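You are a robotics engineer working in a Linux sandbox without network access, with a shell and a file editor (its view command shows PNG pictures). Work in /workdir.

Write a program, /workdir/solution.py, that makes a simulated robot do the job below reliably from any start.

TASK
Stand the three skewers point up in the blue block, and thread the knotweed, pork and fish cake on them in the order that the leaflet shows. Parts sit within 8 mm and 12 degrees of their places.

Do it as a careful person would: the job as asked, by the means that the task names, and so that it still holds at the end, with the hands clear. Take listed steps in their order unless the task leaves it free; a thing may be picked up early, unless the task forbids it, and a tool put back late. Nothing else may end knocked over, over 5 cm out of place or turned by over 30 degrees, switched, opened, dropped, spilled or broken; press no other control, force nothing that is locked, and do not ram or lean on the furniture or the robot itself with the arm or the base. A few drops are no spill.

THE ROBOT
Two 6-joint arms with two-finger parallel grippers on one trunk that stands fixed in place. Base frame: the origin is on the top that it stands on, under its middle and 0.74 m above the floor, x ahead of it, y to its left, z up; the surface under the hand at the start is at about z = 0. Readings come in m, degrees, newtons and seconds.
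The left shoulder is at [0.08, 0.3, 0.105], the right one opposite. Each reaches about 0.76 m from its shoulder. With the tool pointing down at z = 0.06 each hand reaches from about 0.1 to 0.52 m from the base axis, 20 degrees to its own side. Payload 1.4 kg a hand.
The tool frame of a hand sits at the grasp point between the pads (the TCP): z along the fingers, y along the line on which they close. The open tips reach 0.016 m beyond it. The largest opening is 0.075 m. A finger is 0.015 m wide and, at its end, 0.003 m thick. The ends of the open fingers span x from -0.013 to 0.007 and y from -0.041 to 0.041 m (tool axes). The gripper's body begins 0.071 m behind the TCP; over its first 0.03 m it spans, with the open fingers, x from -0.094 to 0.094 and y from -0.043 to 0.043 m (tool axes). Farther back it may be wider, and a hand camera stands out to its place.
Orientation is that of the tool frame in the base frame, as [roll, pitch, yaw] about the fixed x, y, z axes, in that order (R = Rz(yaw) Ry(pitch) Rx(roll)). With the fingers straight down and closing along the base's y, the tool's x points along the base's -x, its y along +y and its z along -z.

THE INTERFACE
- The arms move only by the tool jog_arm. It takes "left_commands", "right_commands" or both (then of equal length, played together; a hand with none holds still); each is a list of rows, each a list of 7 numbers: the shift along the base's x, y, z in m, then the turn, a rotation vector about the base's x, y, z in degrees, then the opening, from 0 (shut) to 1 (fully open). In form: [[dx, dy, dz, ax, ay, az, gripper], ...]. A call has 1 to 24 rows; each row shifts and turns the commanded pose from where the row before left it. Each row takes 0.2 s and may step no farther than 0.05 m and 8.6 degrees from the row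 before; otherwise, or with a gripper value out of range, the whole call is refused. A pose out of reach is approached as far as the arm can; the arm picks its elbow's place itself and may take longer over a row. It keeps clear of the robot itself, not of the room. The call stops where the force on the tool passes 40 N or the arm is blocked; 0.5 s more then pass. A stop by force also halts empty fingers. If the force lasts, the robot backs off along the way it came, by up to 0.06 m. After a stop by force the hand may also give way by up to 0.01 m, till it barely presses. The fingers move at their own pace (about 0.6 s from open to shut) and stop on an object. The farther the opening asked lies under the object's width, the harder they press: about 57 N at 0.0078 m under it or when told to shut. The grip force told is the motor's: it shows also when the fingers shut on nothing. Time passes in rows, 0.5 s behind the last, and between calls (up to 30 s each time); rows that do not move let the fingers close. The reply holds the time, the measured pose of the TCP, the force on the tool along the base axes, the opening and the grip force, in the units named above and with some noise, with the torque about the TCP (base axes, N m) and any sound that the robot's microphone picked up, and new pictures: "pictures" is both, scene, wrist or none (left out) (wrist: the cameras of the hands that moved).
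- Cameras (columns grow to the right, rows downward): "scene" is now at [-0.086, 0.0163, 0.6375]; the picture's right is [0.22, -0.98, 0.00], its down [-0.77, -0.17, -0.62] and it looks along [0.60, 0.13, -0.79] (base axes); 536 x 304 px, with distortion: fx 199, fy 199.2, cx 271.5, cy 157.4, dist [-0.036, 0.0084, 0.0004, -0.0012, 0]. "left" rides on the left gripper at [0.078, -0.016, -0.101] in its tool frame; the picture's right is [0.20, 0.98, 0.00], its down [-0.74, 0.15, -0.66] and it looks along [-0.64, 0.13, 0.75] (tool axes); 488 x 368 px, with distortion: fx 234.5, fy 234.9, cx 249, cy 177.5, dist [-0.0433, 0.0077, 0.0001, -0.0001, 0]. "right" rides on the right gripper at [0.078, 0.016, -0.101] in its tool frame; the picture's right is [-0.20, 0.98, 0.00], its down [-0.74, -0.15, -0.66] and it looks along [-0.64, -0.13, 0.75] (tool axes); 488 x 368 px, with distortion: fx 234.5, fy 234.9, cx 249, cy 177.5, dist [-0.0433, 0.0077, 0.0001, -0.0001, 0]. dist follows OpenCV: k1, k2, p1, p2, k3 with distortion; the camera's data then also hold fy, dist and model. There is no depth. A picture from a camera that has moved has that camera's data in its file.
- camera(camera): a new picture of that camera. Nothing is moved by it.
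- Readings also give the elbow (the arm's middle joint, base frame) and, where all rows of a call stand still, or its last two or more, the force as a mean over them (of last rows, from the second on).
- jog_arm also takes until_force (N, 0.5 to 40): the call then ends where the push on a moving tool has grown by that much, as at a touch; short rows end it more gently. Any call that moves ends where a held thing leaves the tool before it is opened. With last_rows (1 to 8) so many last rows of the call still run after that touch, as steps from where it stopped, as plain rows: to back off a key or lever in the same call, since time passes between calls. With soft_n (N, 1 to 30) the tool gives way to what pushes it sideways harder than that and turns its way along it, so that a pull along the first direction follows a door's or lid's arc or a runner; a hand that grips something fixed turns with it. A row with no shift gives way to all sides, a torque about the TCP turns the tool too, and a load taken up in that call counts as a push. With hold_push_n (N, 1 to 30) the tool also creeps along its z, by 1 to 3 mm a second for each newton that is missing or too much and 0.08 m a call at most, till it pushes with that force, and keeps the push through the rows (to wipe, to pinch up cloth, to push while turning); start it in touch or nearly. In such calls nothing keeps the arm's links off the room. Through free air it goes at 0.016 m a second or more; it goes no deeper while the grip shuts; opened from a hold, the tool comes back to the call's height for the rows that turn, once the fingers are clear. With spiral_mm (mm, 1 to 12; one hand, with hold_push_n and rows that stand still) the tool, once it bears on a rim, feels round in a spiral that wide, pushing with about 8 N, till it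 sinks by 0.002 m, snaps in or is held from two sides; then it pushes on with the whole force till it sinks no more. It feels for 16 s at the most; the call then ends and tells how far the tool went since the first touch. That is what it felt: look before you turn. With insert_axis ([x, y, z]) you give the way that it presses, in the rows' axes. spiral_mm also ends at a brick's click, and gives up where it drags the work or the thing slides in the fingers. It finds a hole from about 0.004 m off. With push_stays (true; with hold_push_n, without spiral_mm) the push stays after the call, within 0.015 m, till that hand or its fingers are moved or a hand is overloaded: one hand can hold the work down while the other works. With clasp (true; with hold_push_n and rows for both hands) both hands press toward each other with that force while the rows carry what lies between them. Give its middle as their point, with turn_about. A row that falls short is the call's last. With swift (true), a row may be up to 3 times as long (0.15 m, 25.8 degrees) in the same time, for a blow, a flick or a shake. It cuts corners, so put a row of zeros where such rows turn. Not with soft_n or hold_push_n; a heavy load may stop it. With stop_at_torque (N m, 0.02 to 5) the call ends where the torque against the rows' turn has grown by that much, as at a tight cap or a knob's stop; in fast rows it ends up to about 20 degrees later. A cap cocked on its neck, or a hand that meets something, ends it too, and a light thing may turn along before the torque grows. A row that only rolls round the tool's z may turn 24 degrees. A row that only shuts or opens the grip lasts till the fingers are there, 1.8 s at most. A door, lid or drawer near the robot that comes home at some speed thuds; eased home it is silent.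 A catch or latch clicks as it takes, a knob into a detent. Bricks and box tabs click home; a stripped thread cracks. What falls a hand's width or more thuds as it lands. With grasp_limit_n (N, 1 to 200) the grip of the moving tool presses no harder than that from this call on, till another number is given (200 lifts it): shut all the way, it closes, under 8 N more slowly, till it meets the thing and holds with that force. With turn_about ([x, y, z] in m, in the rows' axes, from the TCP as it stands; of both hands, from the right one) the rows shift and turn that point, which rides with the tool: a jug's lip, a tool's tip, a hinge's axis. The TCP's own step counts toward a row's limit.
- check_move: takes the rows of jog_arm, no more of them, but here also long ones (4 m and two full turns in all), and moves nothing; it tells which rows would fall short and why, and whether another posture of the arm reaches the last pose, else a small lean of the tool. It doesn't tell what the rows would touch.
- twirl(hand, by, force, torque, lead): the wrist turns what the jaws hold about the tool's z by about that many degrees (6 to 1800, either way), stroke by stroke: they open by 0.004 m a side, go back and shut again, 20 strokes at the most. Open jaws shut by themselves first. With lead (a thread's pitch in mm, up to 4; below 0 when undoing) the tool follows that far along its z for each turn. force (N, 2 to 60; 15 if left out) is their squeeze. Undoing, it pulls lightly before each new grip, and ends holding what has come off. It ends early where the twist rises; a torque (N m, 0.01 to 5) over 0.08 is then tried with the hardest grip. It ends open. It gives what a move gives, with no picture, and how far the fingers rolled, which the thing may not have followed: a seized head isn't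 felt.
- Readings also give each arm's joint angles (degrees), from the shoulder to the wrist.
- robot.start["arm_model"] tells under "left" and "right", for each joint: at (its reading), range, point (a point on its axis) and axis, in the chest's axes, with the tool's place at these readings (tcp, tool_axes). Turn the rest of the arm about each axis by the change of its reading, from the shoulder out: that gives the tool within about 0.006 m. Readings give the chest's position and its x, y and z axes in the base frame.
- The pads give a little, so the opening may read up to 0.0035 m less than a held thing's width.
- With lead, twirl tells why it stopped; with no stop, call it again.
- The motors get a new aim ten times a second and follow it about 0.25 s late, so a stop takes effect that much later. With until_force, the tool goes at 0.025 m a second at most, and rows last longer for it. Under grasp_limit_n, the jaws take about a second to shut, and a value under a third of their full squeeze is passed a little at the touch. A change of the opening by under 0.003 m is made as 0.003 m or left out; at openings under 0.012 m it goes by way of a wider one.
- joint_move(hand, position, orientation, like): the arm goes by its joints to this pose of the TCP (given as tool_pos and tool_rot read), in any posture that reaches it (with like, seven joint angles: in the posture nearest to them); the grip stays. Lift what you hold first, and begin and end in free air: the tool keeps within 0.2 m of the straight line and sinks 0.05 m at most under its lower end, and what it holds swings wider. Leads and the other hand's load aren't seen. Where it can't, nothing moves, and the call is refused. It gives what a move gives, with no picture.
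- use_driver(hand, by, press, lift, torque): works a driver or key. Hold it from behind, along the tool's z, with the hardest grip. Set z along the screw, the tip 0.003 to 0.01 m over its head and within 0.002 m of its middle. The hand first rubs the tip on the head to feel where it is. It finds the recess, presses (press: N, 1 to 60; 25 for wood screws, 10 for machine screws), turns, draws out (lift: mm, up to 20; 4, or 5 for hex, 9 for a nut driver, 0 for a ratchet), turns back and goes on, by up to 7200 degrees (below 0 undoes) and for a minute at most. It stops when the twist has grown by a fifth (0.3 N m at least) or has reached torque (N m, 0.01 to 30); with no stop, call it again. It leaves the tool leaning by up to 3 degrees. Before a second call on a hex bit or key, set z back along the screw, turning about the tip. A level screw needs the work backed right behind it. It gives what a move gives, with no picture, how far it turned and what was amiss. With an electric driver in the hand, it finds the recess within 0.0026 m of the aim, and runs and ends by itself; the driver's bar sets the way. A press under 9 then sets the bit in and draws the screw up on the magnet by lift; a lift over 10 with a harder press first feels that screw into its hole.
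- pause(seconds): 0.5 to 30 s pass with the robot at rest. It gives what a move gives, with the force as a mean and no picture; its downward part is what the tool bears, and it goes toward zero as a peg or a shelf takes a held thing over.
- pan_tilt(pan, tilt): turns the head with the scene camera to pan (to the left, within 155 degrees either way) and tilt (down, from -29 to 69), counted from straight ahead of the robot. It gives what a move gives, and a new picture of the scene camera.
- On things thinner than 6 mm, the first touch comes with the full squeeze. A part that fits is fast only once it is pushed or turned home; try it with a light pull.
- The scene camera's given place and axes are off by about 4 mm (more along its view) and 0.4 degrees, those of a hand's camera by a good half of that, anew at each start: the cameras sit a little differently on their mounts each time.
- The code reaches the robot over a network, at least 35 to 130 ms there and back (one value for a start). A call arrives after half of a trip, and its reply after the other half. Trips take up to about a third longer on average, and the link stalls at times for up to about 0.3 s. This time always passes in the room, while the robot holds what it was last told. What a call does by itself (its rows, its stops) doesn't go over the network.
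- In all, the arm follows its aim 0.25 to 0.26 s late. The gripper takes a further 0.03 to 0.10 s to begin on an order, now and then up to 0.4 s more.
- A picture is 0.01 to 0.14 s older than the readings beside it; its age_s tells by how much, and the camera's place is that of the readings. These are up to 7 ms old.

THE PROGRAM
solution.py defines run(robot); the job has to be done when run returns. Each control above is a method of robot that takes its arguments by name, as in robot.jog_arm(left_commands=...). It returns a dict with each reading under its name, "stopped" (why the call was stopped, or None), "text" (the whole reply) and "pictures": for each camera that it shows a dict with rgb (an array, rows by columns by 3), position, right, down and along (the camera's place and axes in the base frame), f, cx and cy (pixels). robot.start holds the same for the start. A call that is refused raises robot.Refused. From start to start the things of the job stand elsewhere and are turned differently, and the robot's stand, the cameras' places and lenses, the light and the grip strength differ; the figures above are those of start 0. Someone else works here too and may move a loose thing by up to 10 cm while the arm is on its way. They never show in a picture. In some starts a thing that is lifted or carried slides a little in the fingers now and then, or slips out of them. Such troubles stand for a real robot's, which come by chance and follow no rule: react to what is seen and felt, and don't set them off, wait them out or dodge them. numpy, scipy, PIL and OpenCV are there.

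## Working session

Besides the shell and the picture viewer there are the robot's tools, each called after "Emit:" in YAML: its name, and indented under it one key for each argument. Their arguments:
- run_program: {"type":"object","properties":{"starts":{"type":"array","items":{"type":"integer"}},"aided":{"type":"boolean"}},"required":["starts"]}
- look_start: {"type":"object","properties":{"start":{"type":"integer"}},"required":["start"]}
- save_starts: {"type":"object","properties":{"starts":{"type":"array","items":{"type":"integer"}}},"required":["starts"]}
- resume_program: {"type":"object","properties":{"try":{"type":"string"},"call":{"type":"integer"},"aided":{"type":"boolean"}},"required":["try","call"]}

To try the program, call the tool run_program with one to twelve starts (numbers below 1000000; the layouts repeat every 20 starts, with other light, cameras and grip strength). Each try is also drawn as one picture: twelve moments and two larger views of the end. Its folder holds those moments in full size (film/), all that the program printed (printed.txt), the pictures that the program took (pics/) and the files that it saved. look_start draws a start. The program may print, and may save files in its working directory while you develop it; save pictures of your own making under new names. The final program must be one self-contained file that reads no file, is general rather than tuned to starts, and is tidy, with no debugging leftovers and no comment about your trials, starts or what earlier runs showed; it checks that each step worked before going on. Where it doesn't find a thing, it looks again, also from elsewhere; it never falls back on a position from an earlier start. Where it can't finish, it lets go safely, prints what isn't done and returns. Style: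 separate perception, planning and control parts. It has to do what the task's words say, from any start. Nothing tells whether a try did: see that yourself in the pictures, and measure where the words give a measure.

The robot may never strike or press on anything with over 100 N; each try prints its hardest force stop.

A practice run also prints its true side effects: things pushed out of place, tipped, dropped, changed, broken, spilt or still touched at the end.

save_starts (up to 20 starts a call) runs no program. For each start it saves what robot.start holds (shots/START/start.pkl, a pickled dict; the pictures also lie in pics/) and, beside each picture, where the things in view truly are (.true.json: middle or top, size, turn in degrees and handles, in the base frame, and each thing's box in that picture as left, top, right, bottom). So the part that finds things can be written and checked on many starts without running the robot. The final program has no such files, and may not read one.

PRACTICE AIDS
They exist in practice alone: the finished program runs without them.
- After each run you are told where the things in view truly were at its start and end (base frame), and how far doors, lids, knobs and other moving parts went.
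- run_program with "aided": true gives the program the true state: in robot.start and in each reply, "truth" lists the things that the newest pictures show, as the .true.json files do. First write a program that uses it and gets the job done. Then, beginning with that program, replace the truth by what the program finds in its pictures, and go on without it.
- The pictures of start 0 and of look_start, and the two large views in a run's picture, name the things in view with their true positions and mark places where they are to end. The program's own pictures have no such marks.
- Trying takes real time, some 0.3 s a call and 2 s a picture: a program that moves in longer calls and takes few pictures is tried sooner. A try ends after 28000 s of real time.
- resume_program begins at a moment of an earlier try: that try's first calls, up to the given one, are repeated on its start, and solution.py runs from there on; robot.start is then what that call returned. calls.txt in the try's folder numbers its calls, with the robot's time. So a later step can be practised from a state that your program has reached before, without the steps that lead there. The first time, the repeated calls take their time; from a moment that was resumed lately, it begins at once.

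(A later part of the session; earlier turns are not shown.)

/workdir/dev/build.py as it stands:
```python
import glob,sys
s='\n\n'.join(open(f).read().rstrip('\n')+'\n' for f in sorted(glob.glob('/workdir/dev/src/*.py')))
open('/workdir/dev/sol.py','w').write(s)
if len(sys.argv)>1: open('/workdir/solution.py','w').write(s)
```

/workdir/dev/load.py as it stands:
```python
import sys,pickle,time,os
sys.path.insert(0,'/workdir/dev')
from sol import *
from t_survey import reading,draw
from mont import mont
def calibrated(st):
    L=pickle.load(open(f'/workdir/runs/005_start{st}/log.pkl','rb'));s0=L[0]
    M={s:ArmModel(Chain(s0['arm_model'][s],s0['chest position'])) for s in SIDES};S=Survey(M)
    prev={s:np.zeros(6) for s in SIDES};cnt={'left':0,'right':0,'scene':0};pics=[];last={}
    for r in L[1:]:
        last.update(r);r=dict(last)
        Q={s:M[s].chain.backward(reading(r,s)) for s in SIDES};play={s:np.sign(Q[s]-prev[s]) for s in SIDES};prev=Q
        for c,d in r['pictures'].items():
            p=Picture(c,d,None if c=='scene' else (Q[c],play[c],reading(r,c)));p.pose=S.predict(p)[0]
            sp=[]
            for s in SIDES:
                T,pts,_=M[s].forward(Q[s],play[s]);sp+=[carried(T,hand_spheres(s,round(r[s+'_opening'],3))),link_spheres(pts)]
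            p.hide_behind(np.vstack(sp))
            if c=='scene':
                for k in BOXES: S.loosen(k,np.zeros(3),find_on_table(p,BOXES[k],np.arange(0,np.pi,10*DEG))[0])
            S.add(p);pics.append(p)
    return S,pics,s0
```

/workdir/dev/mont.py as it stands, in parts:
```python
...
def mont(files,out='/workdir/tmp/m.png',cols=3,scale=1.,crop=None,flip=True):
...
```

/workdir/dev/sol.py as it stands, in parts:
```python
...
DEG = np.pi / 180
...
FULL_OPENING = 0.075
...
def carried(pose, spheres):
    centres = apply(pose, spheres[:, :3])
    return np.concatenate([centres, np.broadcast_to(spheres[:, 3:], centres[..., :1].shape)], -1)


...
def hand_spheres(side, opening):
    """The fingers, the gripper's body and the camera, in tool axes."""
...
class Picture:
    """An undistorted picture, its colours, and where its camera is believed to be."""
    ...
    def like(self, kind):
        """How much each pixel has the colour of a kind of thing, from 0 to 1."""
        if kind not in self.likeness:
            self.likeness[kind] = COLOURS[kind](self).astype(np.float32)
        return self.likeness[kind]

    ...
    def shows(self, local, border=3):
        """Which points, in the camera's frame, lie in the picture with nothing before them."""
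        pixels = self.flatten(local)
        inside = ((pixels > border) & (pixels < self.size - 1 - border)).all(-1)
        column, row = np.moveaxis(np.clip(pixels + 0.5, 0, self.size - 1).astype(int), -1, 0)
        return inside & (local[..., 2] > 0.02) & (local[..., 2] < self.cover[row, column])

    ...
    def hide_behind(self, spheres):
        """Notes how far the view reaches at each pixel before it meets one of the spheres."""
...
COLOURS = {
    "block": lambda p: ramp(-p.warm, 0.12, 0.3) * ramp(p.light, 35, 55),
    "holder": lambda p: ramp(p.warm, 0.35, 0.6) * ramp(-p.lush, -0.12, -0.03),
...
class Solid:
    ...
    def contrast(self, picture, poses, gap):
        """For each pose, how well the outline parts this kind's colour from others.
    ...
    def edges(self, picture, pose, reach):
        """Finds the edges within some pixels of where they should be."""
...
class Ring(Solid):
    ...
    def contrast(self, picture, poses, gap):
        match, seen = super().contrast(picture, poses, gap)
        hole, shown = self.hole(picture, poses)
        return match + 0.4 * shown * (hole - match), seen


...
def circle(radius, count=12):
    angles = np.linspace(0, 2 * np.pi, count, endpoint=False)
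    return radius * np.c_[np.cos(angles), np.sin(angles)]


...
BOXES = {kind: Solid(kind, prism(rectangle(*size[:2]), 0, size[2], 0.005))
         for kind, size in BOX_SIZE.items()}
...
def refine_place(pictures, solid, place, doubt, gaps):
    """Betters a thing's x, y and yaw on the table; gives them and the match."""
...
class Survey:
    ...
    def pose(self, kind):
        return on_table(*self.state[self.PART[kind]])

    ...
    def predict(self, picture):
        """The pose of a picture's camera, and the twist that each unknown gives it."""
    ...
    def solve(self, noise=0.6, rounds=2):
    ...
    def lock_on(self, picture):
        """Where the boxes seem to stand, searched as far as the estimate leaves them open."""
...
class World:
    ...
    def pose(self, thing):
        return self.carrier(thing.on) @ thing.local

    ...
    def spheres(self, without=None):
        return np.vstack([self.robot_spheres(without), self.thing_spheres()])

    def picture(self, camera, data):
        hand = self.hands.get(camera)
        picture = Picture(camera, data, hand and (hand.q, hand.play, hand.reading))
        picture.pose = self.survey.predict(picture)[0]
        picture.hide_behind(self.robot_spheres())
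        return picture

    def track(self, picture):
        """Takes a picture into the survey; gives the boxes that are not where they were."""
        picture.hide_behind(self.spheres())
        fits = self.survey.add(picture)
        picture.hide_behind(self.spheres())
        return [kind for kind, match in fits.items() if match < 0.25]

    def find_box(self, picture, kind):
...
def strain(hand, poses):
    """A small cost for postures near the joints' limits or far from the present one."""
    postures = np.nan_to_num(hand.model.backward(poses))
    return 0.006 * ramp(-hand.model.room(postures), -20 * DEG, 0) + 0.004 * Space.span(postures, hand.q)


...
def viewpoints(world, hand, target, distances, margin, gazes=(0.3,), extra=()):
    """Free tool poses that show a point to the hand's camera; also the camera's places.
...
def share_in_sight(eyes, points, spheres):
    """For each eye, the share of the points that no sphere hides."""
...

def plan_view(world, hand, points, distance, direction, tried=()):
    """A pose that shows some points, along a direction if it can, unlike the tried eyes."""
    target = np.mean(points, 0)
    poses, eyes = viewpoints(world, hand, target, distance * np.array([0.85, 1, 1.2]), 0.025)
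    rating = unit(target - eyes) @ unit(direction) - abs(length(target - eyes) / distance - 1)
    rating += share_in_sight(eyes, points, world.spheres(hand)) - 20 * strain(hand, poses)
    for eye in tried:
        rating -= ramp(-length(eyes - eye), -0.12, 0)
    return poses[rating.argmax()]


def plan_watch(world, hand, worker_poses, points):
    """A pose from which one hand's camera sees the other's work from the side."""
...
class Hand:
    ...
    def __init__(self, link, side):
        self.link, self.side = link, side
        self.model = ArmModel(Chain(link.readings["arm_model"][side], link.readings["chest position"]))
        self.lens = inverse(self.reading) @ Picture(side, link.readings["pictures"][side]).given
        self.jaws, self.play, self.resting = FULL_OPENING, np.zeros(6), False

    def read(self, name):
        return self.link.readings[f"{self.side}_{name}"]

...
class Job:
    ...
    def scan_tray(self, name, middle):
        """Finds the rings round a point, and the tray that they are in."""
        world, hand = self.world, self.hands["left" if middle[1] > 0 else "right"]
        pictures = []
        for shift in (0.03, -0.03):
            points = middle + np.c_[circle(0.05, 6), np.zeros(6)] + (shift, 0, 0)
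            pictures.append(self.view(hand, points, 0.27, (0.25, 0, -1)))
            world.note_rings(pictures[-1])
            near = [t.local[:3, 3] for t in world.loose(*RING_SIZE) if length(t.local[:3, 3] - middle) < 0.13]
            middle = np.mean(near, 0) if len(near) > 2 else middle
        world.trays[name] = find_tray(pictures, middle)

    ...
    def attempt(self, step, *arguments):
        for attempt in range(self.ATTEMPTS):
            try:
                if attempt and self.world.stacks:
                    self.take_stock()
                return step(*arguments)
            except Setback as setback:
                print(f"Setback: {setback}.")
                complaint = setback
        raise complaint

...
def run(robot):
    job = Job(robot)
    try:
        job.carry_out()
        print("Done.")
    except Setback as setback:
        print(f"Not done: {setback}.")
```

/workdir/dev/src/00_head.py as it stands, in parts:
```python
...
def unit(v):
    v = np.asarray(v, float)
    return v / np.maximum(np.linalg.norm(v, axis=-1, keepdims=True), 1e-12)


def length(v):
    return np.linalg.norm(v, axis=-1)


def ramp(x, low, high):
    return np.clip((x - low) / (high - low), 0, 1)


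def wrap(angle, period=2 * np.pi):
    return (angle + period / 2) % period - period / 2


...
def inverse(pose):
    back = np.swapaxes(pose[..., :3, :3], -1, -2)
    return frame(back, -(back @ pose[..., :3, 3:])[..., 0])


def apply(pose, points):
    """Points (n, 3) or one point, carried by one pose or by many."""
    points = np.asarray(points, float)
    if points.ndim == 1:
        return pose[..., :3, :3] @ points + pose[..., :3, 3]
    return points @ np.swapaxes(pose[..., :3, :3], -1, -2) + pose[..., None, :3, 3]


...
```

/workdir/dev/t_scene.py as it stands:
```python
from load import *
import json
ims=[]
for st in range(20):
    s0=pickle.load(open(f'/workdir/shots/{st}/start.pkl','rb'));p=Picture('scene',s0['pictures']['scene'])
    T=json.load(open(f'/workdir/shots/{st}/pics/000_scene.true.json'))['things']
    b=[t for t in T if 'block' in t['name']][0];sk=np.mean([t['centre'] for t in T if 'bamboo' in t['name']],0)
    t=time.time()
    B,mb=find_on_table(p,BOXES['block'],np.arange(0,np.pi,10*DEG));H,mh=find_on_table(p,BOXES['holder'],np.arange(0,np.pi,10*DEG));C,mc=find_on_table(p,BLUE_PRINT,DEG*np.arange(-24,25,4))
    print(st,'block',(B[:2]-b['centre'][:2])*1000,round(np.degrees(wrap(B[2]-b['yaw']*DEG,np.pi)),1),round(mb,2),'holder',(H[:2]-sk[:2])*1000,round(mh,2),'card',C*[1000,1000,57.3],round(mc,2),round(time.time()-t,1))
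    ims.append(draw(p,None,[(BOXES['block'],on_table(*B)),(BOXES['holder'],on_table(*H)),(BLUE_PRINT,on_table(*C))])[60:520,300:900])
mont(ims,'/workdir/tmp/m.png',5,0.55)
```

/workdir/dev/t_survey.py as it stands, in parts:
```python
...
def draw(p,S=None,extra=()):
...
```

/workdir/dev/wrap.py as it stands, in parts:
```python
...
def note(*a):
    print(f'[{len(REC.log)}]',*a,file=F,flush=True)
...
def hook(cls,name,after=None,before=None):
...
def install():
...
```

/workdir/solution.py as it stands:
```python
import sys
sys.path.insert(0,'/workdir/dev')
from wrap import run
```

```bash
cd /workdir; cat dev/mont.py dev/t_survey.py dev/v2.py; ls runs/010_start2 runs/010_start2/pics; cat runs/010_start2/calls.txt | cut -c1-150
```

```text
import sys,cv2,numpy as np,glob,os
def mont(files,out='/workdir/tmp/m.png',cols=3,scale=1.,crop=None,flip=True):
    ims=[]
    for f in files:
        im=cv2.imread(f) if isinstance(f,str) else f
        if crop is not None: im=im[crop[1]:crop[3],crop[0]:crop[2]]
        if flip and isinstance(f,str) and ('left' in f or 'right' in f): im=im[::-1,::-1]
        im=cv2.resize(im,None,fx=scale,fy=scale,interpolation=cv2.INTER_CUBIC if scale>1 else cv2.INTER_AREA)
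        if isinstance(f,str): cv2.putText(im,os.path.basename(f)[:-4],(3,14),0,0.5,(0,255,255),1)
        ims.append(im)
    h=max(i.shape[0] for i in ims);w=max(i.shape[1] for i in ims)
    cols=min(cols,len(ims));rows=-(-len(ims)//cols)
    M=np.zeros((rows*h,cols*w,3),np.uint8)
    for k,im in enumerate(ims): M[k//cols*h:k//cols*h+im.shape[0],k%cols*w:k%cols*w+im.shape[1]]=im
    cv2.imwrite(out,M)
if __name__=='__main__':
    import argparse
    a=argparse.ArgumentParser();a.add_argument('f',nargs='+');a.add_argument('-c',type=int,default=3);a.add_argument('-s',type=float,default=1);a.add_argument('-o',default='/workdir/tmp/m.png');a.add_argument('--crop',type=int,nargs=4);a.add_argument('-n',action='store_true')
    a=a.parse_args();mont(a.f,a.o,a.c,a.s,a.crop,not a.n)
import sys,pickle,time
sys.path.insert(0,'/workdir/dev')
from sol import *
from mont import mont
np.set_printoptions(precision=2,suppress=True,linewidth=200)
def reading(r,s): return frame(Rotation.from_euler('xyz',r[s+'_tool_rot'],degrees=True).as_matrix(),r[s+'_tool_pos'])
def draw(p,S=None,extra=()):
    im=np.clip(p.rgb,0,255).astype(np.uint8).copy()
    e=cv2.Canny((p.cover<9).astype(np.uint8)*255,50,100)>0;im[e]=(255,0,255)
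    im=cv2.resize(im,None,fx=2,fy=2,interpolation=cv2.INTER_CUBIC)
    L=[(so,S.pose(k)) for k,so in BOXES.items()] if S else []
    for so,po in L+list(extra):
        _,n,loc,*_=so.outline((inverse(p.pose)@po)[None],True)
        for u in p.flatten(loc[p.shows(loc)]): cv2.circle(im,tuple(((u*2+.5)*16).astype(int)),14,(255,0,0),-1,cv2.LINE_AA,4)
    return (im if p.camera=='scene' else im[::-1,::-1])[...,::-1].copy()
def slots(p,B):
    out=[]
    for k in(-1,0,1):
        a,b=np.meshgrid(np.arange(-12,12.1,.5),np.arange(-9,9.1,.5))
        G=apply(B,(np.array([k*.062,0,.04])+np.stack([a,b,0*a],-1)/1000).reshape(-1,3))
        if not p.sees(G).all(): continue
        I=sample(p.rgb,p.project(G)).mean(1).reshape(a.shape);d=ramp(1-I/np.median(I),0.12,0.5)
        if d[[0,-1]].max()>0.3 or d[:,[0,-1]].max()>0.3 or d.sum()<80: continue
        c=np.array([(a*d).sum(),(b*d).sum()])/d.sum()
        out.append([k,*c,*np.sqrt(12*np.array([(d*(a-c[0])**2).sum(),(d*(b-c[1])**2).sum()])/d.sum())])
    return out
if __name__=='__main__':
  for st in map(int,sys.argv[1:]):
    L=pickle.load(open(f'/workdir/runs/005_start{st}/log.pkl','rb'));s0=L[0]
    M={s:ArmModel(Chain(s0['arm_model'][s],s0['chest position'])) for s in SIDES};S=Survey(M)
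    FS=[];SL=[];TW=[];prev={s:np.zeros(6) for s in SIDES};ims=[];cnt={'left':0,'right':0,'scene':0};pics=[]
    last={}
    for r in L[1:]:
        last.update(r);r=dict(last)
        Q={s:M[s].chain.backward(reading(r,s)) for s in SIDES};play={s:np.sign(Q[s]-prev[s]) for s in SIDES};prev=Q
        for c,d in r['pictures'].items():
            t=time.time()
            p=Picture(c,d,None if c=='scene' else (Q[c],play[c],reading(r,c)));p.pose=S.predict(p)[0];p0=p.pose
            sp=[]
            for s in SIDES:
                T,pts,_=M[s].forward(Q[s],play[s]);sp+=[carried(T,hand_spheres(s,round(r[s+'_opening'],3))),link_spheres(pts)]
            p.hide_behind(np.vstack(sp))
            if c=='scene':
                for k in BOXES:
                    pl,m=find_on_table(p,BOXES[k],np.arange(0,np.pi,10*DEG));print(k,pl*[1000,1000,57.3],m);S.loosen(k,np.zeros(3),pl)
            f=S.add(p);cnt[c]+=1
            if c=='right' and cnt[c]==12 or c=='left' and cnt[c]==12: S.settle()
            tw=twist_between(p0,p.pose)
            if c!='scene' and cnt[c]>5:
                FS.append(f.get('block',1));SL+=slots(p,S.pose('block'));TW.append(tw)
            if 0: print(c,cnt[c],{k:round(float(v),2) for k,v in f.items()},p in S.sights,np.degrees(tw[:3]),tw[3:]*1000,S.state[66:]*[1000,1000,57.3,1000,1000,57.3],round(time.time()-t,2))
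            if cnt[c] in(1,2,20): ims.append(draw(p,S))
            if cnt[c]>12: S.settle()
    print([(t['centre'],t['yaw']) for t in s0['truth'] if 'block' in t['name'] or 'holder' in t['name']])
    for s in SIDES: print(s,np.degrees(M[s].errors[24:27]),M[s].errors[27:]*1000,np.sqrt(np.diag(S.spread))[S.PART[s]][27:]*1000)
    SL=np.array(SL);print('fits',np.sort(FS)[:8],'tw',np.degrees(np.std(TW,0)[:3]),np.std(TW,0)[3:]*1000)
    for k in(-1,0,1): a=SL[SL[:,0]==k];print(k,len(a),np.median(a[:,1:],0),a[:,1:3].std(0))
    mont(ims,'/workdir/tmp/m.png',3,0.65)
from load import *
import x1
def zoom(p,centre,solids=(),half=(30,45),k=6,like=None):
    c=np.round(p.project(centre)).astype(int);M=np.array([[-k,0,k*(c[0]+half[0])],[0,-k,k*(c[1]+half[1])]],float)
    src=p.rgb if like is None else np.repeat(p.like(like)[...,None]*255,3,2)
    im=np.clip(cv2.warpAffine(src,M,(2*k*half[0],2*k*half[1]),flags=cv2.INTER_CUBIC),0,255).astype(np.uint8)[...,::-1].copy()
    for so,po in solids:
        _,n,loc,*_=so.outline((inverse(p.pose)@po)[None])
        for u,v in zip(p.flatten(loc),p.shows(loc)): cv2.circle(im,tuple(((M@[*u,1])*16).astype(int)),16,(0,0,255) if v else (255,0,255),-1,cv2.LINE_AA,4)
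    return im
if __name__=='__main__':
  SK=Solid('skewer',prism(rectangle(.01,.004),0,.03,.003),prism(circle(.002,8),.03,.14,.004))
  ims=[]
  for st in sys.argv[2:]:
    x=pickle.load(open(f'/workdir/runs/{sys.argv[1]}_start{st}/x.pkl','rb'))
    for p in x.pics:
        if p.tag in('shut','lift','hover','obs'):
            K=p.tools['left']@inverse(x.G)
            ims.append(zoom(p,apply(K,[0,0,.02]),[(SK,K)],(25,42),6))
        if p.tag=='pre':
            K=p.boxes['holder']@frame(turn([0,0,np.pi/2]),[(x.i-1)*.05,0,.006]);ims.append(zoom(p,apply(K,[0,0,.13]),[(SK,K)],(25,42),6))
  mont(ims,'/workdir/tmp/m.png',5,1)
runs/010_start2:
calls.txt
film
film.png
fits.pkl
log.pkl
notes.txt
pics
printed.txt
solution.py

runs/010_start2/pics:
000_left.json
000_left.png
000_right.json
000_right.png
000_scene.json
000_scene.png
001_scene.json
001_scene.png
005_scene.json
005_scene.png
007_left.json
007_left.png
010_left.json
010_left.png
012_left.json
012_left.png
015_left.json
015_left.png
017_left.json
017_left.png
019_left.json
019_left.png
023_right.json
023_right.png
026_right.json
026_right.png
030_right.json
030_right.png
033_right.json
033_right.png
035_right.json
035_right.png
038_right.json
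038_right.png
042_right.json
042_right.png
044_left.json
044_left.png
048_scene.json
048_scene.png
050_left.json
050_left.png
055_right.json
055_right.png
1 1.3 s pan_tilt
2 4.6 s jog_arm
3 7.0 s jog_arm
4 8.1 s pan_tilt
5 13.0 s jog_arm
6 13.0 s camera
7 17.9 s jog_arm
8 18.0 s camera
9 22.5 s jog_arm
10 22.5 s camera
11 24.2 s jog_arm
12 24.3 s camera
13 25.4 s jog_arm
14 25.5 s camera
15 28.0 s jog_arm
16 28.1 s camera
17 31.4 s jog_arm
18 34.4 s jog_arm
19 34.5 s camera
20 38.3 s jog_arm
21 38.4 s camera
22 44.1 s jog_arm
23 47.0 s jog_arm
24 47.0 s camera
25 52.0 s jog_arm
26 52.0 s camera
27 55.0 s jog_arm
28 55.0 s camera
29 59.9 s jog_arm
30 60.0 s camera
31 64.5 s jog_arm
32 67.6 s jog_arm
33 67.7 s camera
34 70.1 s jog_arm
35 70.2 s camera
36 72.6 s jog_arm
37 75.7 s jog_arm
38 76.8 s pan_tilt
39 81.8 s jog_arm
40 81.8 s camera
41 86.1 s jog_arm
42 89.1 s jog_arm
43 89.2 s camera
44 92.2 s jog_arm
```

```bash
cd /workdir; cat > dev/replay.py <<'EOF'
"""Replays a run's log through the current code (as far as the calls agree)."""
import sys,pickle,glob,os,time
os.environ['OPENBLAS_NUM_THREADS']='1'
sys.path.insert(0,'/workdir/dev')
import numpy as np
class End(BaseException): pass
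class Fake:
    class Refused(Exception): pass
    def __init__(s,run,upto=None,strict=False):
        d=glob.glob(f'/workdir/runs/{run}*')[0];s.start,s.log=pickle.load(open(d+'/log.pkl','rb'));s.i=0;s.upto=upto or len(s.log);s.dir=d
    def __getattr__(s,n):
        def f(**a):
            if s.i>=s.upto: raise End('end')
            m,b,r=s.log[s.i]
            if m!=n or set(a)!=set(b) or (n=='camera' and a!=b): raise End(f'diverged at {s.i+1}: {n} {list(a)} vs {m} {list(b)}')
            s.i+=1;return r
        return f
def replay(run,upto=None,quiet=False,setup=None):
    import wrap,sol
    fk=Fake(run,upto);wrap.F=open(os.devnull,'w') if quiet else sys.stdout;wrap.REC=wrap.Rec(fk)
    if not getattr(wrap,'done',0): wrap.install();wrap.done=1;sol.print=lambda *a:wrap.note('PRINT',*a)
    if setup: setup(wrap,sol)
    try: sol.run(wrap.REC)
    except End as e: print(e)
    return wrap.JOB,fk
if __name__=='__main__':
    replay(sys.argv[1],int(sys.argv[2]) if len(sys.argv)>2 else None)
EOF
cat > tmp/a.py <<'EOF'
import sys;sys.path.insert(0,'/workdir/dev')
from replay import *
from t_survey import *
ims=[]
def setup(wrap,sol):
    def after(r,s,p):
        print(len(wrap.REC.log),p.camera,r,p in s.sights,s.state[66:]*[1000,1000,57.3,1000,1000,57.3])
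        if len(wrap.REC.log) in (6,26,35,40): ims.append(draw(p,s))
    wrap.hook(sol.Survey,'add',after)
replay('010',setup=setup)
mont(ims,'/workdir/tmp/m.png',2,0.8)
EOF
python3 tmp/a.py 2>&1 | tail -40
```

```text
16 left {'block': np.float64(0.756002863482016), 'holder': np.float64(0.6747873001184573)} True [299.5 -26.3 -42.9 310.  138.2  -8.6]
19 right {'block': np.float64(0.6251359055309242), 'holder': np.float64(0.6059532089399065)} True [299.2 -26.4 -42.9 309.5 138.1  -8.6]
21 right {'block': np.float64(0.8849478530559359), 'holder': np.float64(0.5924266811055221)} True [299.1 -26.5 -43.  309.8 138.1  -8.6]
24 right {'block': np.float64(0.4868649880821823), 'holder': np.float64(0.5921031743023121)} True [299.1 -26.4 -43.  309.7 138.   -8.7]
[26]   track right {'block': 0.24, 'holder': 0.49} False
26 right {'block': np.float64(0.23544999512443596), 'holder': np.float64(0.4859033046043079)} False [299.1 -26.4 -43.  309.7 138.   -8.7]
28 right {'block': np.float64(0.4096247577864234), 'holder': np.float64(0.5840500588753187)} True [298.8 -26.6 -43.1 309.5 137.9  -8.7]
30 right {'block': np.float64(0.6664585155877473), 'holder': np.float64(0.6852902785263008)} True [298.8 -26.6 -43.  309.5 137.8  -8.7]
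33 right {} True [298.8 -26.6 -43.  309.5 137.8  -8.7]
[33] card ['pkpk', 'kfkp', 'fkfk']
[35]   track left {'block': 0.21, 'holder': 0.69} True
35 left {'block': np.float64(0.20699741048467626), 'holder': np.float64(0.6883850789661216)} True [298.7 -26.6 -43.  309.2 137.9  -8.7]
[35] PRINT Setback: the block is not where it was.
[35] TAKE STOCK
38 scene {'block': np.float64(0.7108583074256423), 'holder': np.float64(0.7229782202591658)} True [298.5 -26.9 -42.7 309.  137.6  -8.8]
[40]   track left {'block': 0.38} True
40 left {'block': np.float64(0.37887432755463196)} True [299.  -26.6 -42.9 309.3 137.7  -8.8]
43 right {'block': np.float64(0.6870467580357709), 'holder': np.float64(0.5977092210453114)} True [298.4 -27.2 -43.  308.5 136.8  -8.8]
Traceback (most recent call last):
  File "/workdir/tmp/a.py", line 10, in <module>
    replay('010',setup=setup)
    ~~~~~~^^^^^^^^^^^^^^^^^^^
  File "/workdir/dev/replay.py", line 23, in replay
    try: sol.run(wrap.REC)
         ~~~~~~~^^^^^^^^^^
  File "/workdir/dev/sol.py", line 1864, in run
    job.carry_out()
    ~~~~~~~~~~~~~^^
  File "/workdir/dev/sol.py", line 1852, in carry_out
    self.attempt(self.set_out)
    ~~~~~~~~~~~~^^^^^^^^^^^^^^
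  File "/workdir/dev/sol.py", line 1844, in attempt
    self.take_stock()
    ~~~~~~~~~~~~~~~^^
  File "/workdir/dev/wrap.py", line 24, in f
    r=old(*a,**k)
  File "/workdir/dev/sol.py", line 1651, in take_stock
    self.scan_tray(kind, world.trays[kind][:3, 3])
                         ~~~~~~~~~~~^^^^^^
KeyError: 'knotweed'
```

View /workdir/tmp/m.png

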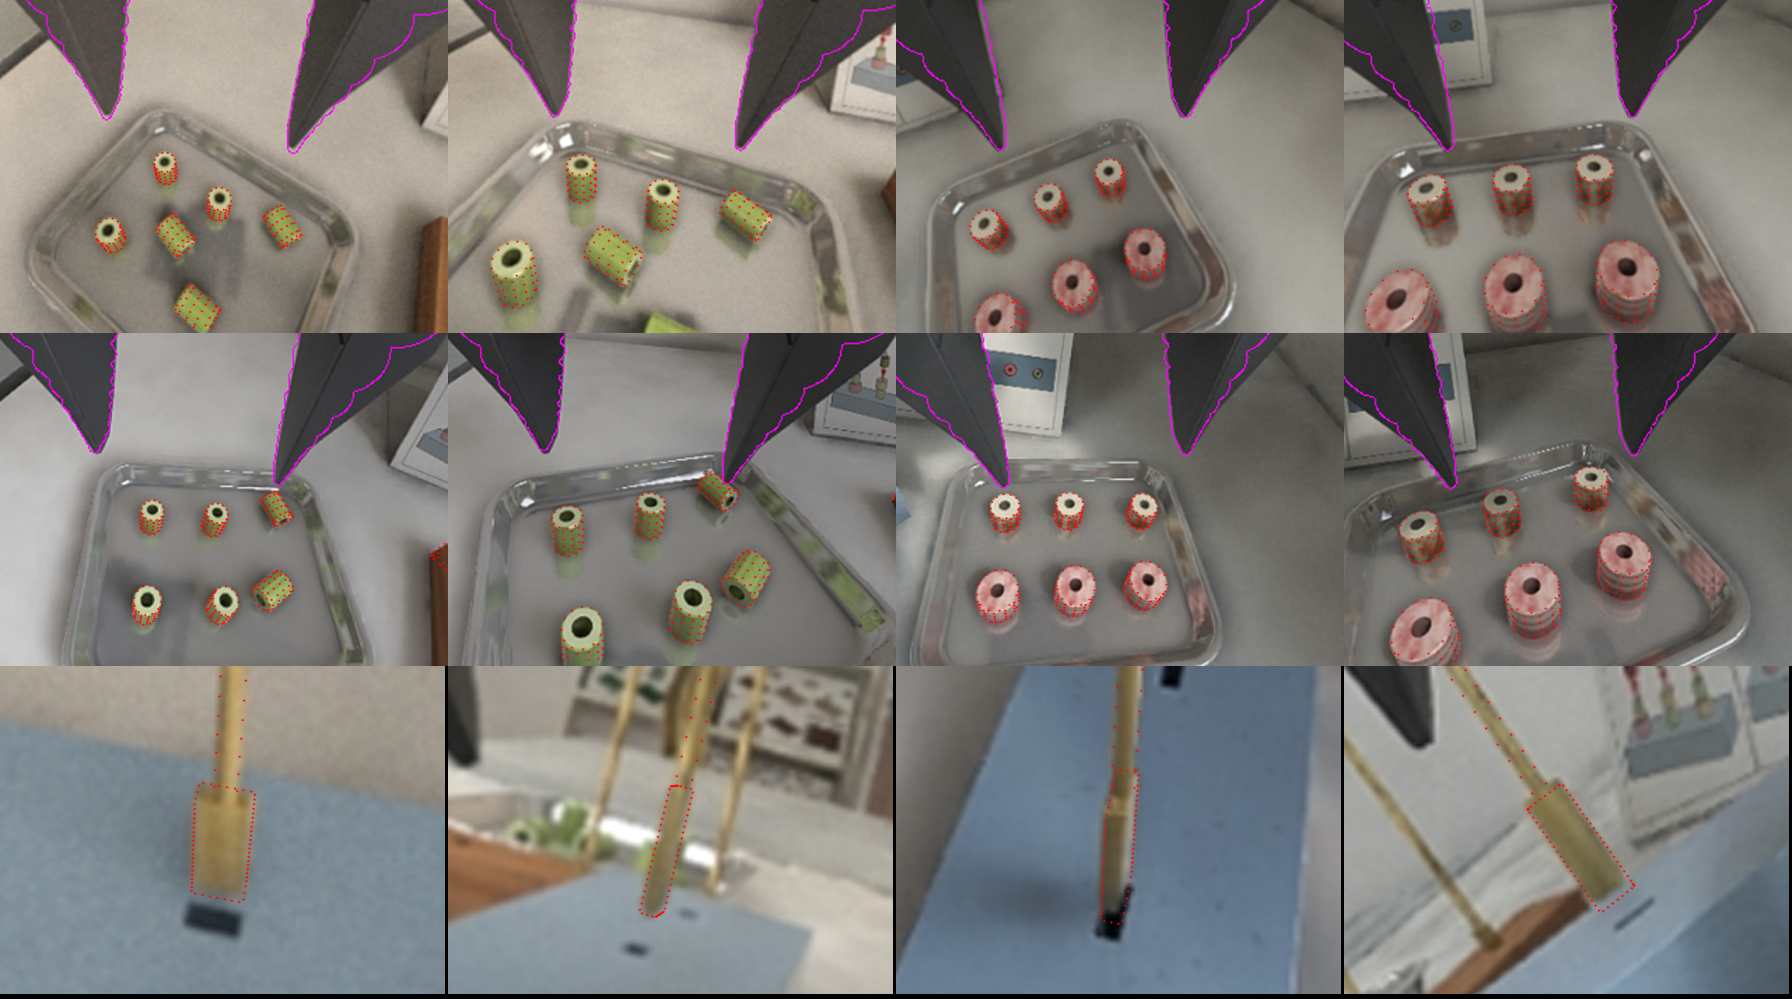

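```bash
cd /workdir; sed -i 's/    except End as e: print(e)/    except End as e: print(e)\n    except Exception:\n        import traceback;print(traceback.format_exc()[-900:])/' dev/replay.py; python3 tmp/a.py 2>&1 | head -12
```

```text
1 scene {'block': np.float64(0.6637550926546396), 'holder': np.float64(0.7163017719132028)} True [300.  -26.4 -42.7 309.8 138.7  -8.9]
4 scene {'block': np.float64(0.7047421254695708), 'holder': np.float64(0.7174177547616848)} True [299.  -26.7 -42.4 309.2 137.8  -8.8]
[6]   track left {'block': 0.18} False
6 left {'block': np.float64(0.17847174249277964)} False [299.  -26.7 -42.4 309.2 137.8  -8.8]
8 left {'block': np.float64(0.9299243549727907), 'holder': np.float64(0.6735190246577965)} True [299.5 -24.8 -42.2 309.6 139.4  -8.6]
10 left {'block': np.float64(0.5324361379878366), 'holder': np.float64(0.7411238771113899)} True [299.6 -25.7 -42.9 310.4 138.9  -8.5]
12 left {'block': np.float64(0.5354514854617743), 'holder': np.float64(0.47926708376119553)} True [299.8 -26.3 -43.  310.3 138.6  -8.6]
14 left {'block': np.float64(0.5014695556675327), 'holder': np.float64(0.4498608851269172)} True [299.8 -26.3 -43.  310.3 138.6  -8.6]
16 left {'block': np.float64(0.756002863482016), 'holder': np.float64(0.6747873001184573)} True [299.5 -26.3 -42.9 310.  138.2  -8.6]
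19 right {'block': np.float64(0.6251359055309242), 'holder': np.float64(0.6059532089399065)} True [299.2 -26.4 -42.9 309.5 138.1  -8.6]
21 right {'block': np.float64(0.8849478530559359), 'holder': np.float64(0.5924266811055221)} True [299.1 -26.5 -43.  309.8 138.1  -8.6]
24 right {'block': np.float64(0.4868649880821823), 'holder': np.float64(0.5921031743023121)} True [299.1 -26.4 -43.  309.7 138.   -8.7]
```

View /workdir/tmp/m.png

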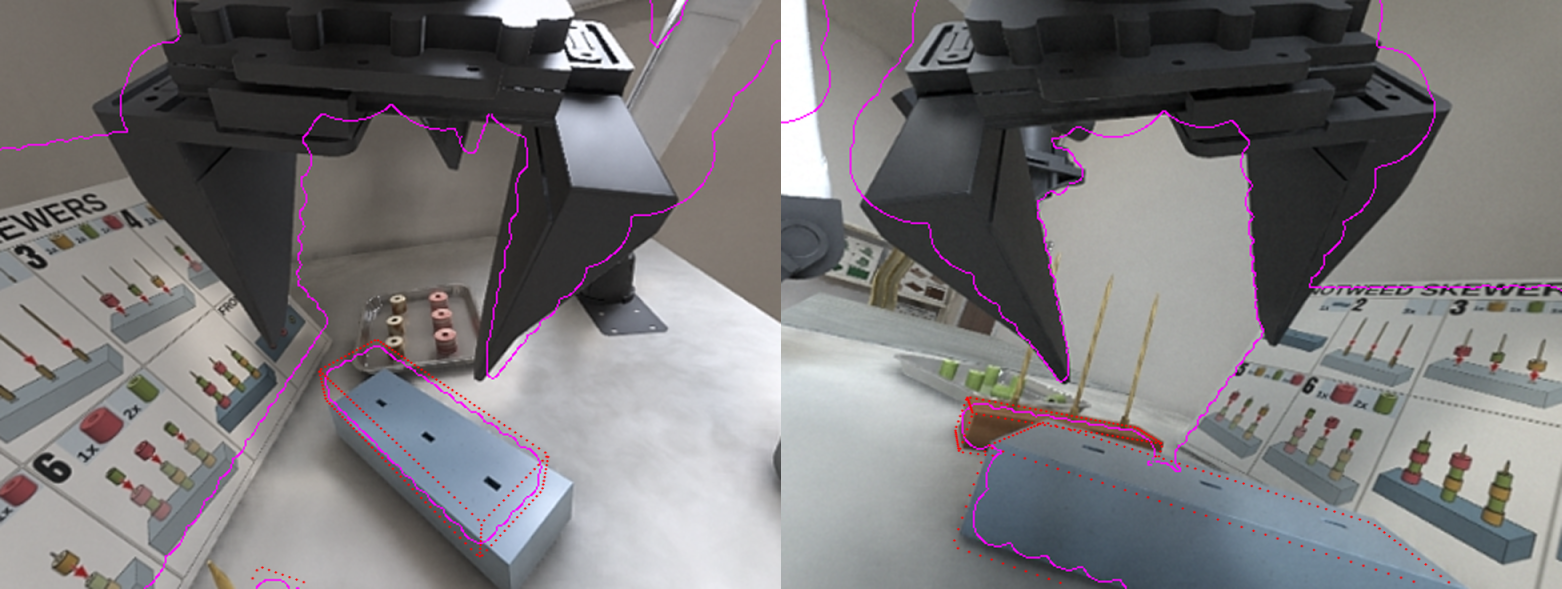

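```bash
cd /workdir; cat > tmp/a.py <<'EOF'
import sys;sys.path.insert(0,'/workdir/dev')
from replay import *
from t_survey import *
ims=[]
def setup(wrap,sol):
    def after(r,s,p):
        if len(wrap.REC.log) in (26,35,40): ims.append(cv2.resize(draw(p,s),None,fx=.6,fy=.6,interpolation=cv2.INTER_AREA));ims.append(cv2.resize(np.repeat((p.like('block')*255).astype(np.uint8)[::-1,::-1,None],3,2),None,fx=1.2,fy=1.2))
    wrap.hook(sol.Survey,'add',after)
replay('010',setup=setup,quiet=True)
mont(ims[::2]+ims[1::2],'/workdir/tmp/m.png',3,1)
EOF
python3 tmp/a.py > /dev/null 2>&1
```

```text
(no output)
```

View /workdir/tmp/m.png

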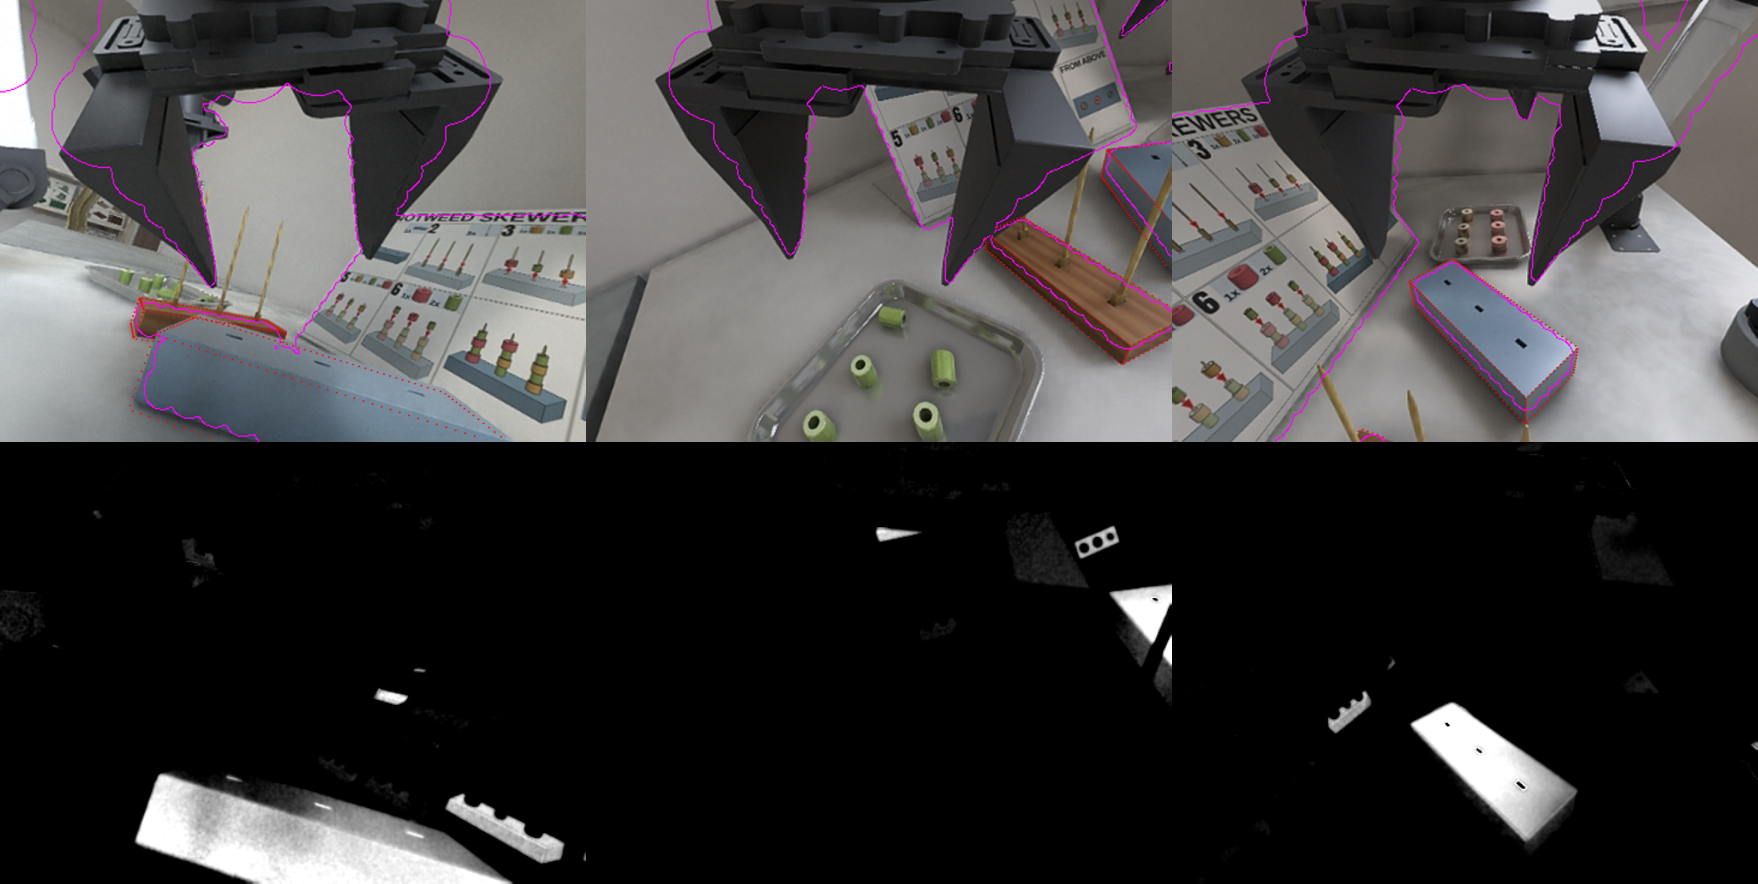

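```bash
cd /workdir; cat > dev/ed.py <<'EOF'
import glob
def sub(old,new,cnt=1):
    hits=[f for f in sorted(glob.glob('/workdir/dev/src/*.py')) if old in open(f).read()]
    assert len(hits)==1 and (open(hits[0]).read().count(old)==cnt),(hits,old[:70])
    s=open(hits[0]).read();open(hits[0],'w').write(s.replace(old,new))
def fn(name,new,cls=None):
    """replace a function or method by name"""
    import ast
    for f in sorted(glob.glob('/workdir/dev/src/*.py')):
        s=open(f).read();t=ast.parse(s)
        body=t.body if cls is None else next((n.body for n in t.body if isinstance(n,ast.ClassDef) and n.name==cls),[])
        for n in body:
            if isinstance(n,(ast.FunctionDef,ast.ClassDef)) and n.name==name:
                L=s.split('\n');a=min([n.lineno]+[d.lineno for d in n.decorator_list])-1;b=n.end_lineno
                if not new:
                    while b<len(L)-1 and not L[b].strip(): b+=1
                L[a:b]=new.strip('\n').split('\n') if new else []
                open(f,'w').write('\n'.join(L));return
    raise KeyError(name)
EOF
cat > tmp/e.py <<'EOF'
import sys;sys.path.insert(0,'/workdir/dev')
from ed import *
sub('ramp(-p.warm, 0.12, 0.3) * ramp(p.light, 35, 55)','np.sqrt(ramp(-p.warm, 0.04, 0.3)) * ramp(p.light, 30, 50)')
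fn('add','''
    def add(self, picture, hiding):
        """Takes a picture in, with the spheres that may hide parts of the boxes in it."""
        before = self.state.copy(), self.spread.copy()
        poses, found = self.lock_on(picture), {}
        self.sights[picture] = found, np.zeros(6)
        for kind, solid in BOXES.items():
            match, seen = solid.contrast(picture, poses[kind][None], 3)
            if seen > 0.2 and match > 0.25 * seen:
                found[kind] = solid.edges(picture, poses[kind], 5)
        for noise in (20, 4, 1.5):
            self.solve(noise, 1)
        picture.hide_behind(hiding())
        for reach in (4, 2.5, 2):
            found.update({kind: BOXES[kind].edges(picture, self.pose(kind), reach) for kind in found})
            self.solve(max(reach / 4, 0.6))
        astray = [kind for kind in BOXES if self.is_elsewhere(picture, kind)]
        if astray:
            del self.sights[picture]
            self.state[:], self.spread = before
            picture.pose = self.predict(picture)[0]
        return astray

    def is_elsewhere(self, picture, kind):
        """Whether a box is missing from a picture, or fits it much better in another place."""
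        solid, place = BOXES[kind], self.state[self.PART[kind]]
        (match,), (seen,) = solid.contrast(picture, self.pose(kind)[None], 2)
        if seen < 0.25:
            return False
        other, better = refine_place([picture], solid, place, [0.015, 0.015, 5 * DEG], (8, 6, 4, 3, 2))
        return match < 0.12 * seen or (better > match + 0.12 and length((other - place) * [1, 1, 0.1]) > 0.003)
''','Survey')
fn('track','''
    def track(self, picture):
        """Takes a picture into the survey; gives the boxes that are not where they were."""
        astray = self.survey.add(picture, self.spheres)
        picture.hide_behind(self.spheres())
        return astray
''','World')
fn('plan_view','''
def plan_view(world, hand, points, distance, direction, tried=()):
    """A pose that shows some points, along a direction if it can, unlike the tried eyes."""
    target = np.mean(points, 0)
    poses, eyes = viewpoints(world, hand, target, distance * np.array([0.85, 1, 1.2]), 0.025, (0.3, 0.45))
    rating = unit(target - eyes) @ unit(direction) - abs(length(target - eyes) / distance - 1)
    rating += 2 * hand.sight.shows(apply(inverse(poses @ hand.lens), points), 10).mean(1)
    rating += share_in_sight(eyes, points, world.spheres(hand)) - 20 * strain(hand, poses)
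    for eye in tried:
        rating -= ramp(-length(eyes - eye), -0.12, 0)
    return poses[rating.argmax()]
''')
sub('''        self.lens = inverse(self.reading) @ Picture(side, link.readings["pictures"][side]).given
''','''        self.sight = Picture(side, link.readings["pictures"][side])
        self.sight.hide_behind(carried(self.reading, hand_spheres(side, FULL_OPENING)))
        self.lens = inverse(self.reading) @ self.sight.given
''')
sub('np.c_[circle(0.05, 6), np.zeros(6)] + (shift, 0, 0)','np.c_[circle(0.07), np.zeros(12)] + (shift, 0, 0)')
sub('for shift in (0.03, -0.03)','for shift in (0.02, -0.02)')
sub('if attempt and self.world.stacks:','if attempt and step != self.set_out:')
EOF
python3 tmp/e.py; sed -i "s/^    hook(Survey,'add'.*/    hook(Survey,'add',lambda r,s,p,h:r and note('  astray',p.camera,r))/" dev/wrap.py; python3 dev/build.py
cat > tmp/a.py <<'EOF'
import sys;sys.path.insert(0,'/workdir/dev')
from replay import *
def setup(wrap,sol):
    from sol import BOXES,refine_place,DEG
    def after(r,s,p,h):
        o=[]
        for k,so in BOXES.items():
            (m,),(se,)=so.contrast(p,s.pose(k)[None],2);ot,b=refine_place([p],so,s.state[s.PART[k]],[.015,.015,5*DEG],(8,6,4,3,2))
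            o.append('%s m %.2f seen %.2f better %+.2f'%(k,m/max(se,.01),se,b-m))
        print(len(wrap.REC.log),p.camera,r,o)
    wrap.hook(sol.Survey,'add',after)
replay('010',setup=setup,quiet=True)
EOF
python3 tmp/a.py; export OPENBLAS_NUM_THREADS=1; python3 dev/t_scene.py 2>&1 | tail -22 | cut -c1-150
```

```text
1 scene [] ['block m 0.76 seen 1.00 better +0.02', 'holder m 0.68 seen 1.00 better +0.05']
4 scene [] ['block m 0.75 seen 1.00 better +0.01', 'holder m 0.69 seen 1.00 better +0.05']
6 left [] ['block m 0.57 seen 0.95 better +0.03', 'holder m 0.00 seen 0.00 better +0.00']
8 left [] ['block m 0.92 seen 0.56 better +0.00', 'holder m 0.57 seen 1.00 better +0.10']
10 left [] ['block m 0.79 seen 0.53 better +0.00', 'holder m 0.71 seen 1.00 better +0.14']
12 left [] ['block m 0.70 seen 0.66 better +0.17', 'holder m 0.43 seen 1.00 better +0.11']
14 left [] ['block m 0.70 seen 0.68 better +0.15', 'holder m 0.43 seen 1.00 better +0.10']
16 left [] ['block m 0.88 seen 0.62 better +0.01', 'holder m 0.68 seen 1.00 better +0.08']
19 right [] ['block m 0.68 seen 0.71 better +0.07', 'holder m 0.60 seen 0.74 better +0.05']
21 right [] ['block m 0.81 seen 0.78 better -0.00', 'holder m 0.59 seen 0.26 better +0.02']
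24 right [] ['block m 0.46 seen 0.58 better +0.01', 'holder m 0.58 seen 0.77 better +0.03']
26 right [] ['block m 0.54 seen 0.66 better +0.01', 'holder m 0.49 seen 0.65 better -0.17']
28 right [] ['block m 0.63 seen 0.53 better +0.01', 'holder m 0.63 seen 0.72 better -0.17']
30 right [] ['block m 0.75 seen 0.72 better -0.01', 'holder m 0.70 seen 0.86 better +0.06']
33 right [] ['block m 0.40 seen 0.18 better +0.09', 'holder m 0.00 seen 0.00 better +0.00']
35 left [] ['block m 0.53 seen 0.45 better +0.03', 'holder m 0.67 seen 0.87 better +0.03']
diverged at 37: camera ['camera'] vs jog_arm ['right_commands']
0 block [2.05 4.  ] -1.2 0.77 holder [7.16 5.64] 0.75 card [471.26 -84.28  -9.36] 0.52 0.7
1 block [-6.71  3.78] 0.5 0.75 holder [-3.94  4.2 ] 0.72 card [485.44  33.84   0.39] 0.78 0.7
2 block [10.61 -1.32] -0.9 0.63 holder [14.89  0.48] 0.52 card [463.16 -27.99  -5.03] 0.74 0.6
3 block [-1.43  4.68] -0.4 0.62 holder [3.06 6.12] 0.6 card [432.88  -9.34  10.75] 0.8 0.6
4 block [4.71 0.46] 0.1 0.66 holder [8.89 3.11] 0.75 card [404.21 -72.92  -0.04] 0.85 0.6
5 block [ 2.66 -2.94] 0.4 0.75 holder [ 5.84 -1.33] 0.74 card [ 475.01 -112.84   -8.63] 0.7 0.6
6 block [-1.14  2.21] -0.6 0.61 holder [4.51 0.27] 0.44 card [443.36  48.17  -1.52] 0.65 0.6
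7 block [2.   2.24] -0.2 0.71 holder [4.35 2.2 ] 0.74 card [431.52 -18.24  -5.19] 0.8 0.7
8 block [ 8.74 -1.49] -0.6 0.66 holder [12.91 -0.24] 0.62 card [488.06 -70.01  -1.52] 0.81 0.7
9 block [-1.88  0.28] 0.2 0.65 holder [0.4  1.61] 0.55 card [404.37  39.63  -8.8 ] 0.68 0.6
10 block [-2.22  0.34] 0.8 0.59 holder [3.92 1.48] 0.54 card [465.06  -4.27 -14.39] 0.71 0.7
11 block [3.26 4.44] 0.0 0.75 holder [5.66 6.09] 0.73 card [482.99 -78.79  -1.12] 0.66 0.6
12 block [3.55 1.71] 0.2 0.71 holder [6.94 2.02] 0.56 card [399.18  -0.77   5.01] 0.7 0.6
13 block [-2.91  3.02] 0.5 0.76 holder [0.85 3.24] 0.65 card [483.42 -35.81  -0.97] 0.72 0.7
14 block [-1.95  4.02] -0.5 0.58 holder [2.54 8.23] 0.58 card [427.42  66.38   4.59] 0.86 0.6
15 block [2.54 0.19] -0.3 0.69 holder [5.7  1.85] 0.75 card [403.39  91.59   0.06] 0.68 0.6
16 block [-1.02  5.45] 0.2 0.65 holder [0.47 7.38] 0.81 card [479.94  82.53 -11.99] 0.84 0.7
17 block [-0.49 -4.45] -0.5 0.64 holder [ 3.78 -1.25] 0.54 card [367.04  13.69  -5.82] 0.76 0.7
18 block [4.33 0.42] -0.3 0.66 holder [7.45 2.57] 0.71 card [462.19   8.53   0.75] 0.88 0.7
19 block [ 3.9 -4.1] 0.1 0.62 holder [10.13 -0.08] 0.59 card [495.12  72.25   6.03] 0.79 0.7
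```

```bash
cd /workdir; cat > tmp/e.py <<'EOF'
import sys;sys.path.insert(0,'/workdir/dev')
from ed import *
sub('''        return match < 0.12 * seen or (better > match + 0.12 and length((other - place) * [1, 1, 0.1]) > 0.003)''',
'''        apart = length((other - place) * [1, 1, 0.1]) > 0.005
        return match < 0.12 * seen or (apart and better > 1.4 * match + 0.08)''')
EOF
python3 tmp/e.py; python3 dev/build.py
```

```text
(no output)
```

Emit:
run_program:
  starts: [2]
  aided: true

```text
start 2: the program ran to its end; ended at 786 s after 507 calls; force stops 0; side effects: none; picture: runs/011_start2/film.png
truly, at the start (base frame, m): blue skewer block middle [0.291, -0.023, 0.02], turned -43.0 degrees; bamboo skewer middle [0.25, 0.149, 0.081], turned -99.0 degrees; bamboo skewer middle [0.299, 0.141, 0.081], turned -99.0 degrees; bamboo skewer middle [0.348, 0.133, 0.081], turned -99.0 degrees; pork roll middle [0.276, -0.199, 0.012], turned -85.0 degrees; knotweed ring middle [0.25, 0.37, 0.013], turned -69.0 degrees; pork roll middle [0.28, -0.251, 0.012], turned -85.0 degrees; knotweed ring middle [0.269, 0.321, 0.013], turned -69.0 degrees; knotweed ring middle [0.294, 0.288, 0.01], turned 28.0 degrees; fish cake ring middle [0.34, -0.194, 0.012], turned -85.0 degrees; knotweed ring middle [0.31, 0.393, 0.013], turned -69.0 degrees; pork roll middle [0.285, -0.303, 0.012], turned -85.0 degrees; fish cake ring middle [0.344, -0.245, 0.012], turned -85.0 degrees; knotweed ring middle [0.329, 0.345, 0.013], turned -69.0 degrees; fish cake ring middle [0.346, -0.309, 0.012], turned 90.0 degrees; knotweed ring middle [0.363, 0.296, 0.01], turned 81.0 degrees
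truly, at the end (base frame, m): blue skewer block middle [0.291, -0.023, 0.02], turned -43.0 degrees; bamboo skewer middle [0.248, 0.019, 0.084], turned -43.0 degrees; bamboo skewer middle [0.334, -0.067, 0.084], turned 139.0 degrees; bamboo skewer middle [0.294, -0.023, 0.084], turned -43.0 degrees; pork roll middle [0.275, -0.199, 0.012], turned -68.0 degrees; knotweed ring middle [0.25, 0.37, 0.013], turned -69.0 degrees; pork roll middle [0.28, -0.251, 0.012], turned -85.0 degrees; knotweed ring middle [0.294, -0.024, 0.052], turned -154.0 degrees; knotweed ring middle [0.292, 0.285, 0.01], turned -125.0 degrees; fish cake ring middle [0.34, -0.194, 0.012], turned -85.0 degrees; knotweed ring middle [0.31, 0.393, 0.013], turned -69.0 degrees; pork roll middle [0.247, 0.017, 0.051], turned 59.0 degrees; fish cake ring middle [0.344, -0.245, 0.012], turned -85.0 degrees; knotweed ring middle [0.249, 0.017, 0.074], turned -165.0 degrees; fish cake ring middle [0.335, -0.068, 0.051], turned -174.0 degrees; knotweed ring middle [0.365, 0.293, 0.01], turned -51.0 degrees
[179] Setback: the fingers have lost their load.
[213] Setback: the fingers have lost their load.
[243] Setback: the fingers have lost their load.
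[273] Setback: the fingers have lost their load.
[438] Setback: no fish cake can be taken for its skewer.
[456] Setback: no fish cake can be taken for its skewer.
[473] Setback: no fish cake can be taken for its skewer.
[490] Setback: no fish cake can be taken for its skewer.
[507] Setback: no fish cake can be taken for its skewer.
[507] Not done: no fish cake can be taken for its skewer.
wall 1398 sim 1318 cpu 83 calls 507 pics 165
```

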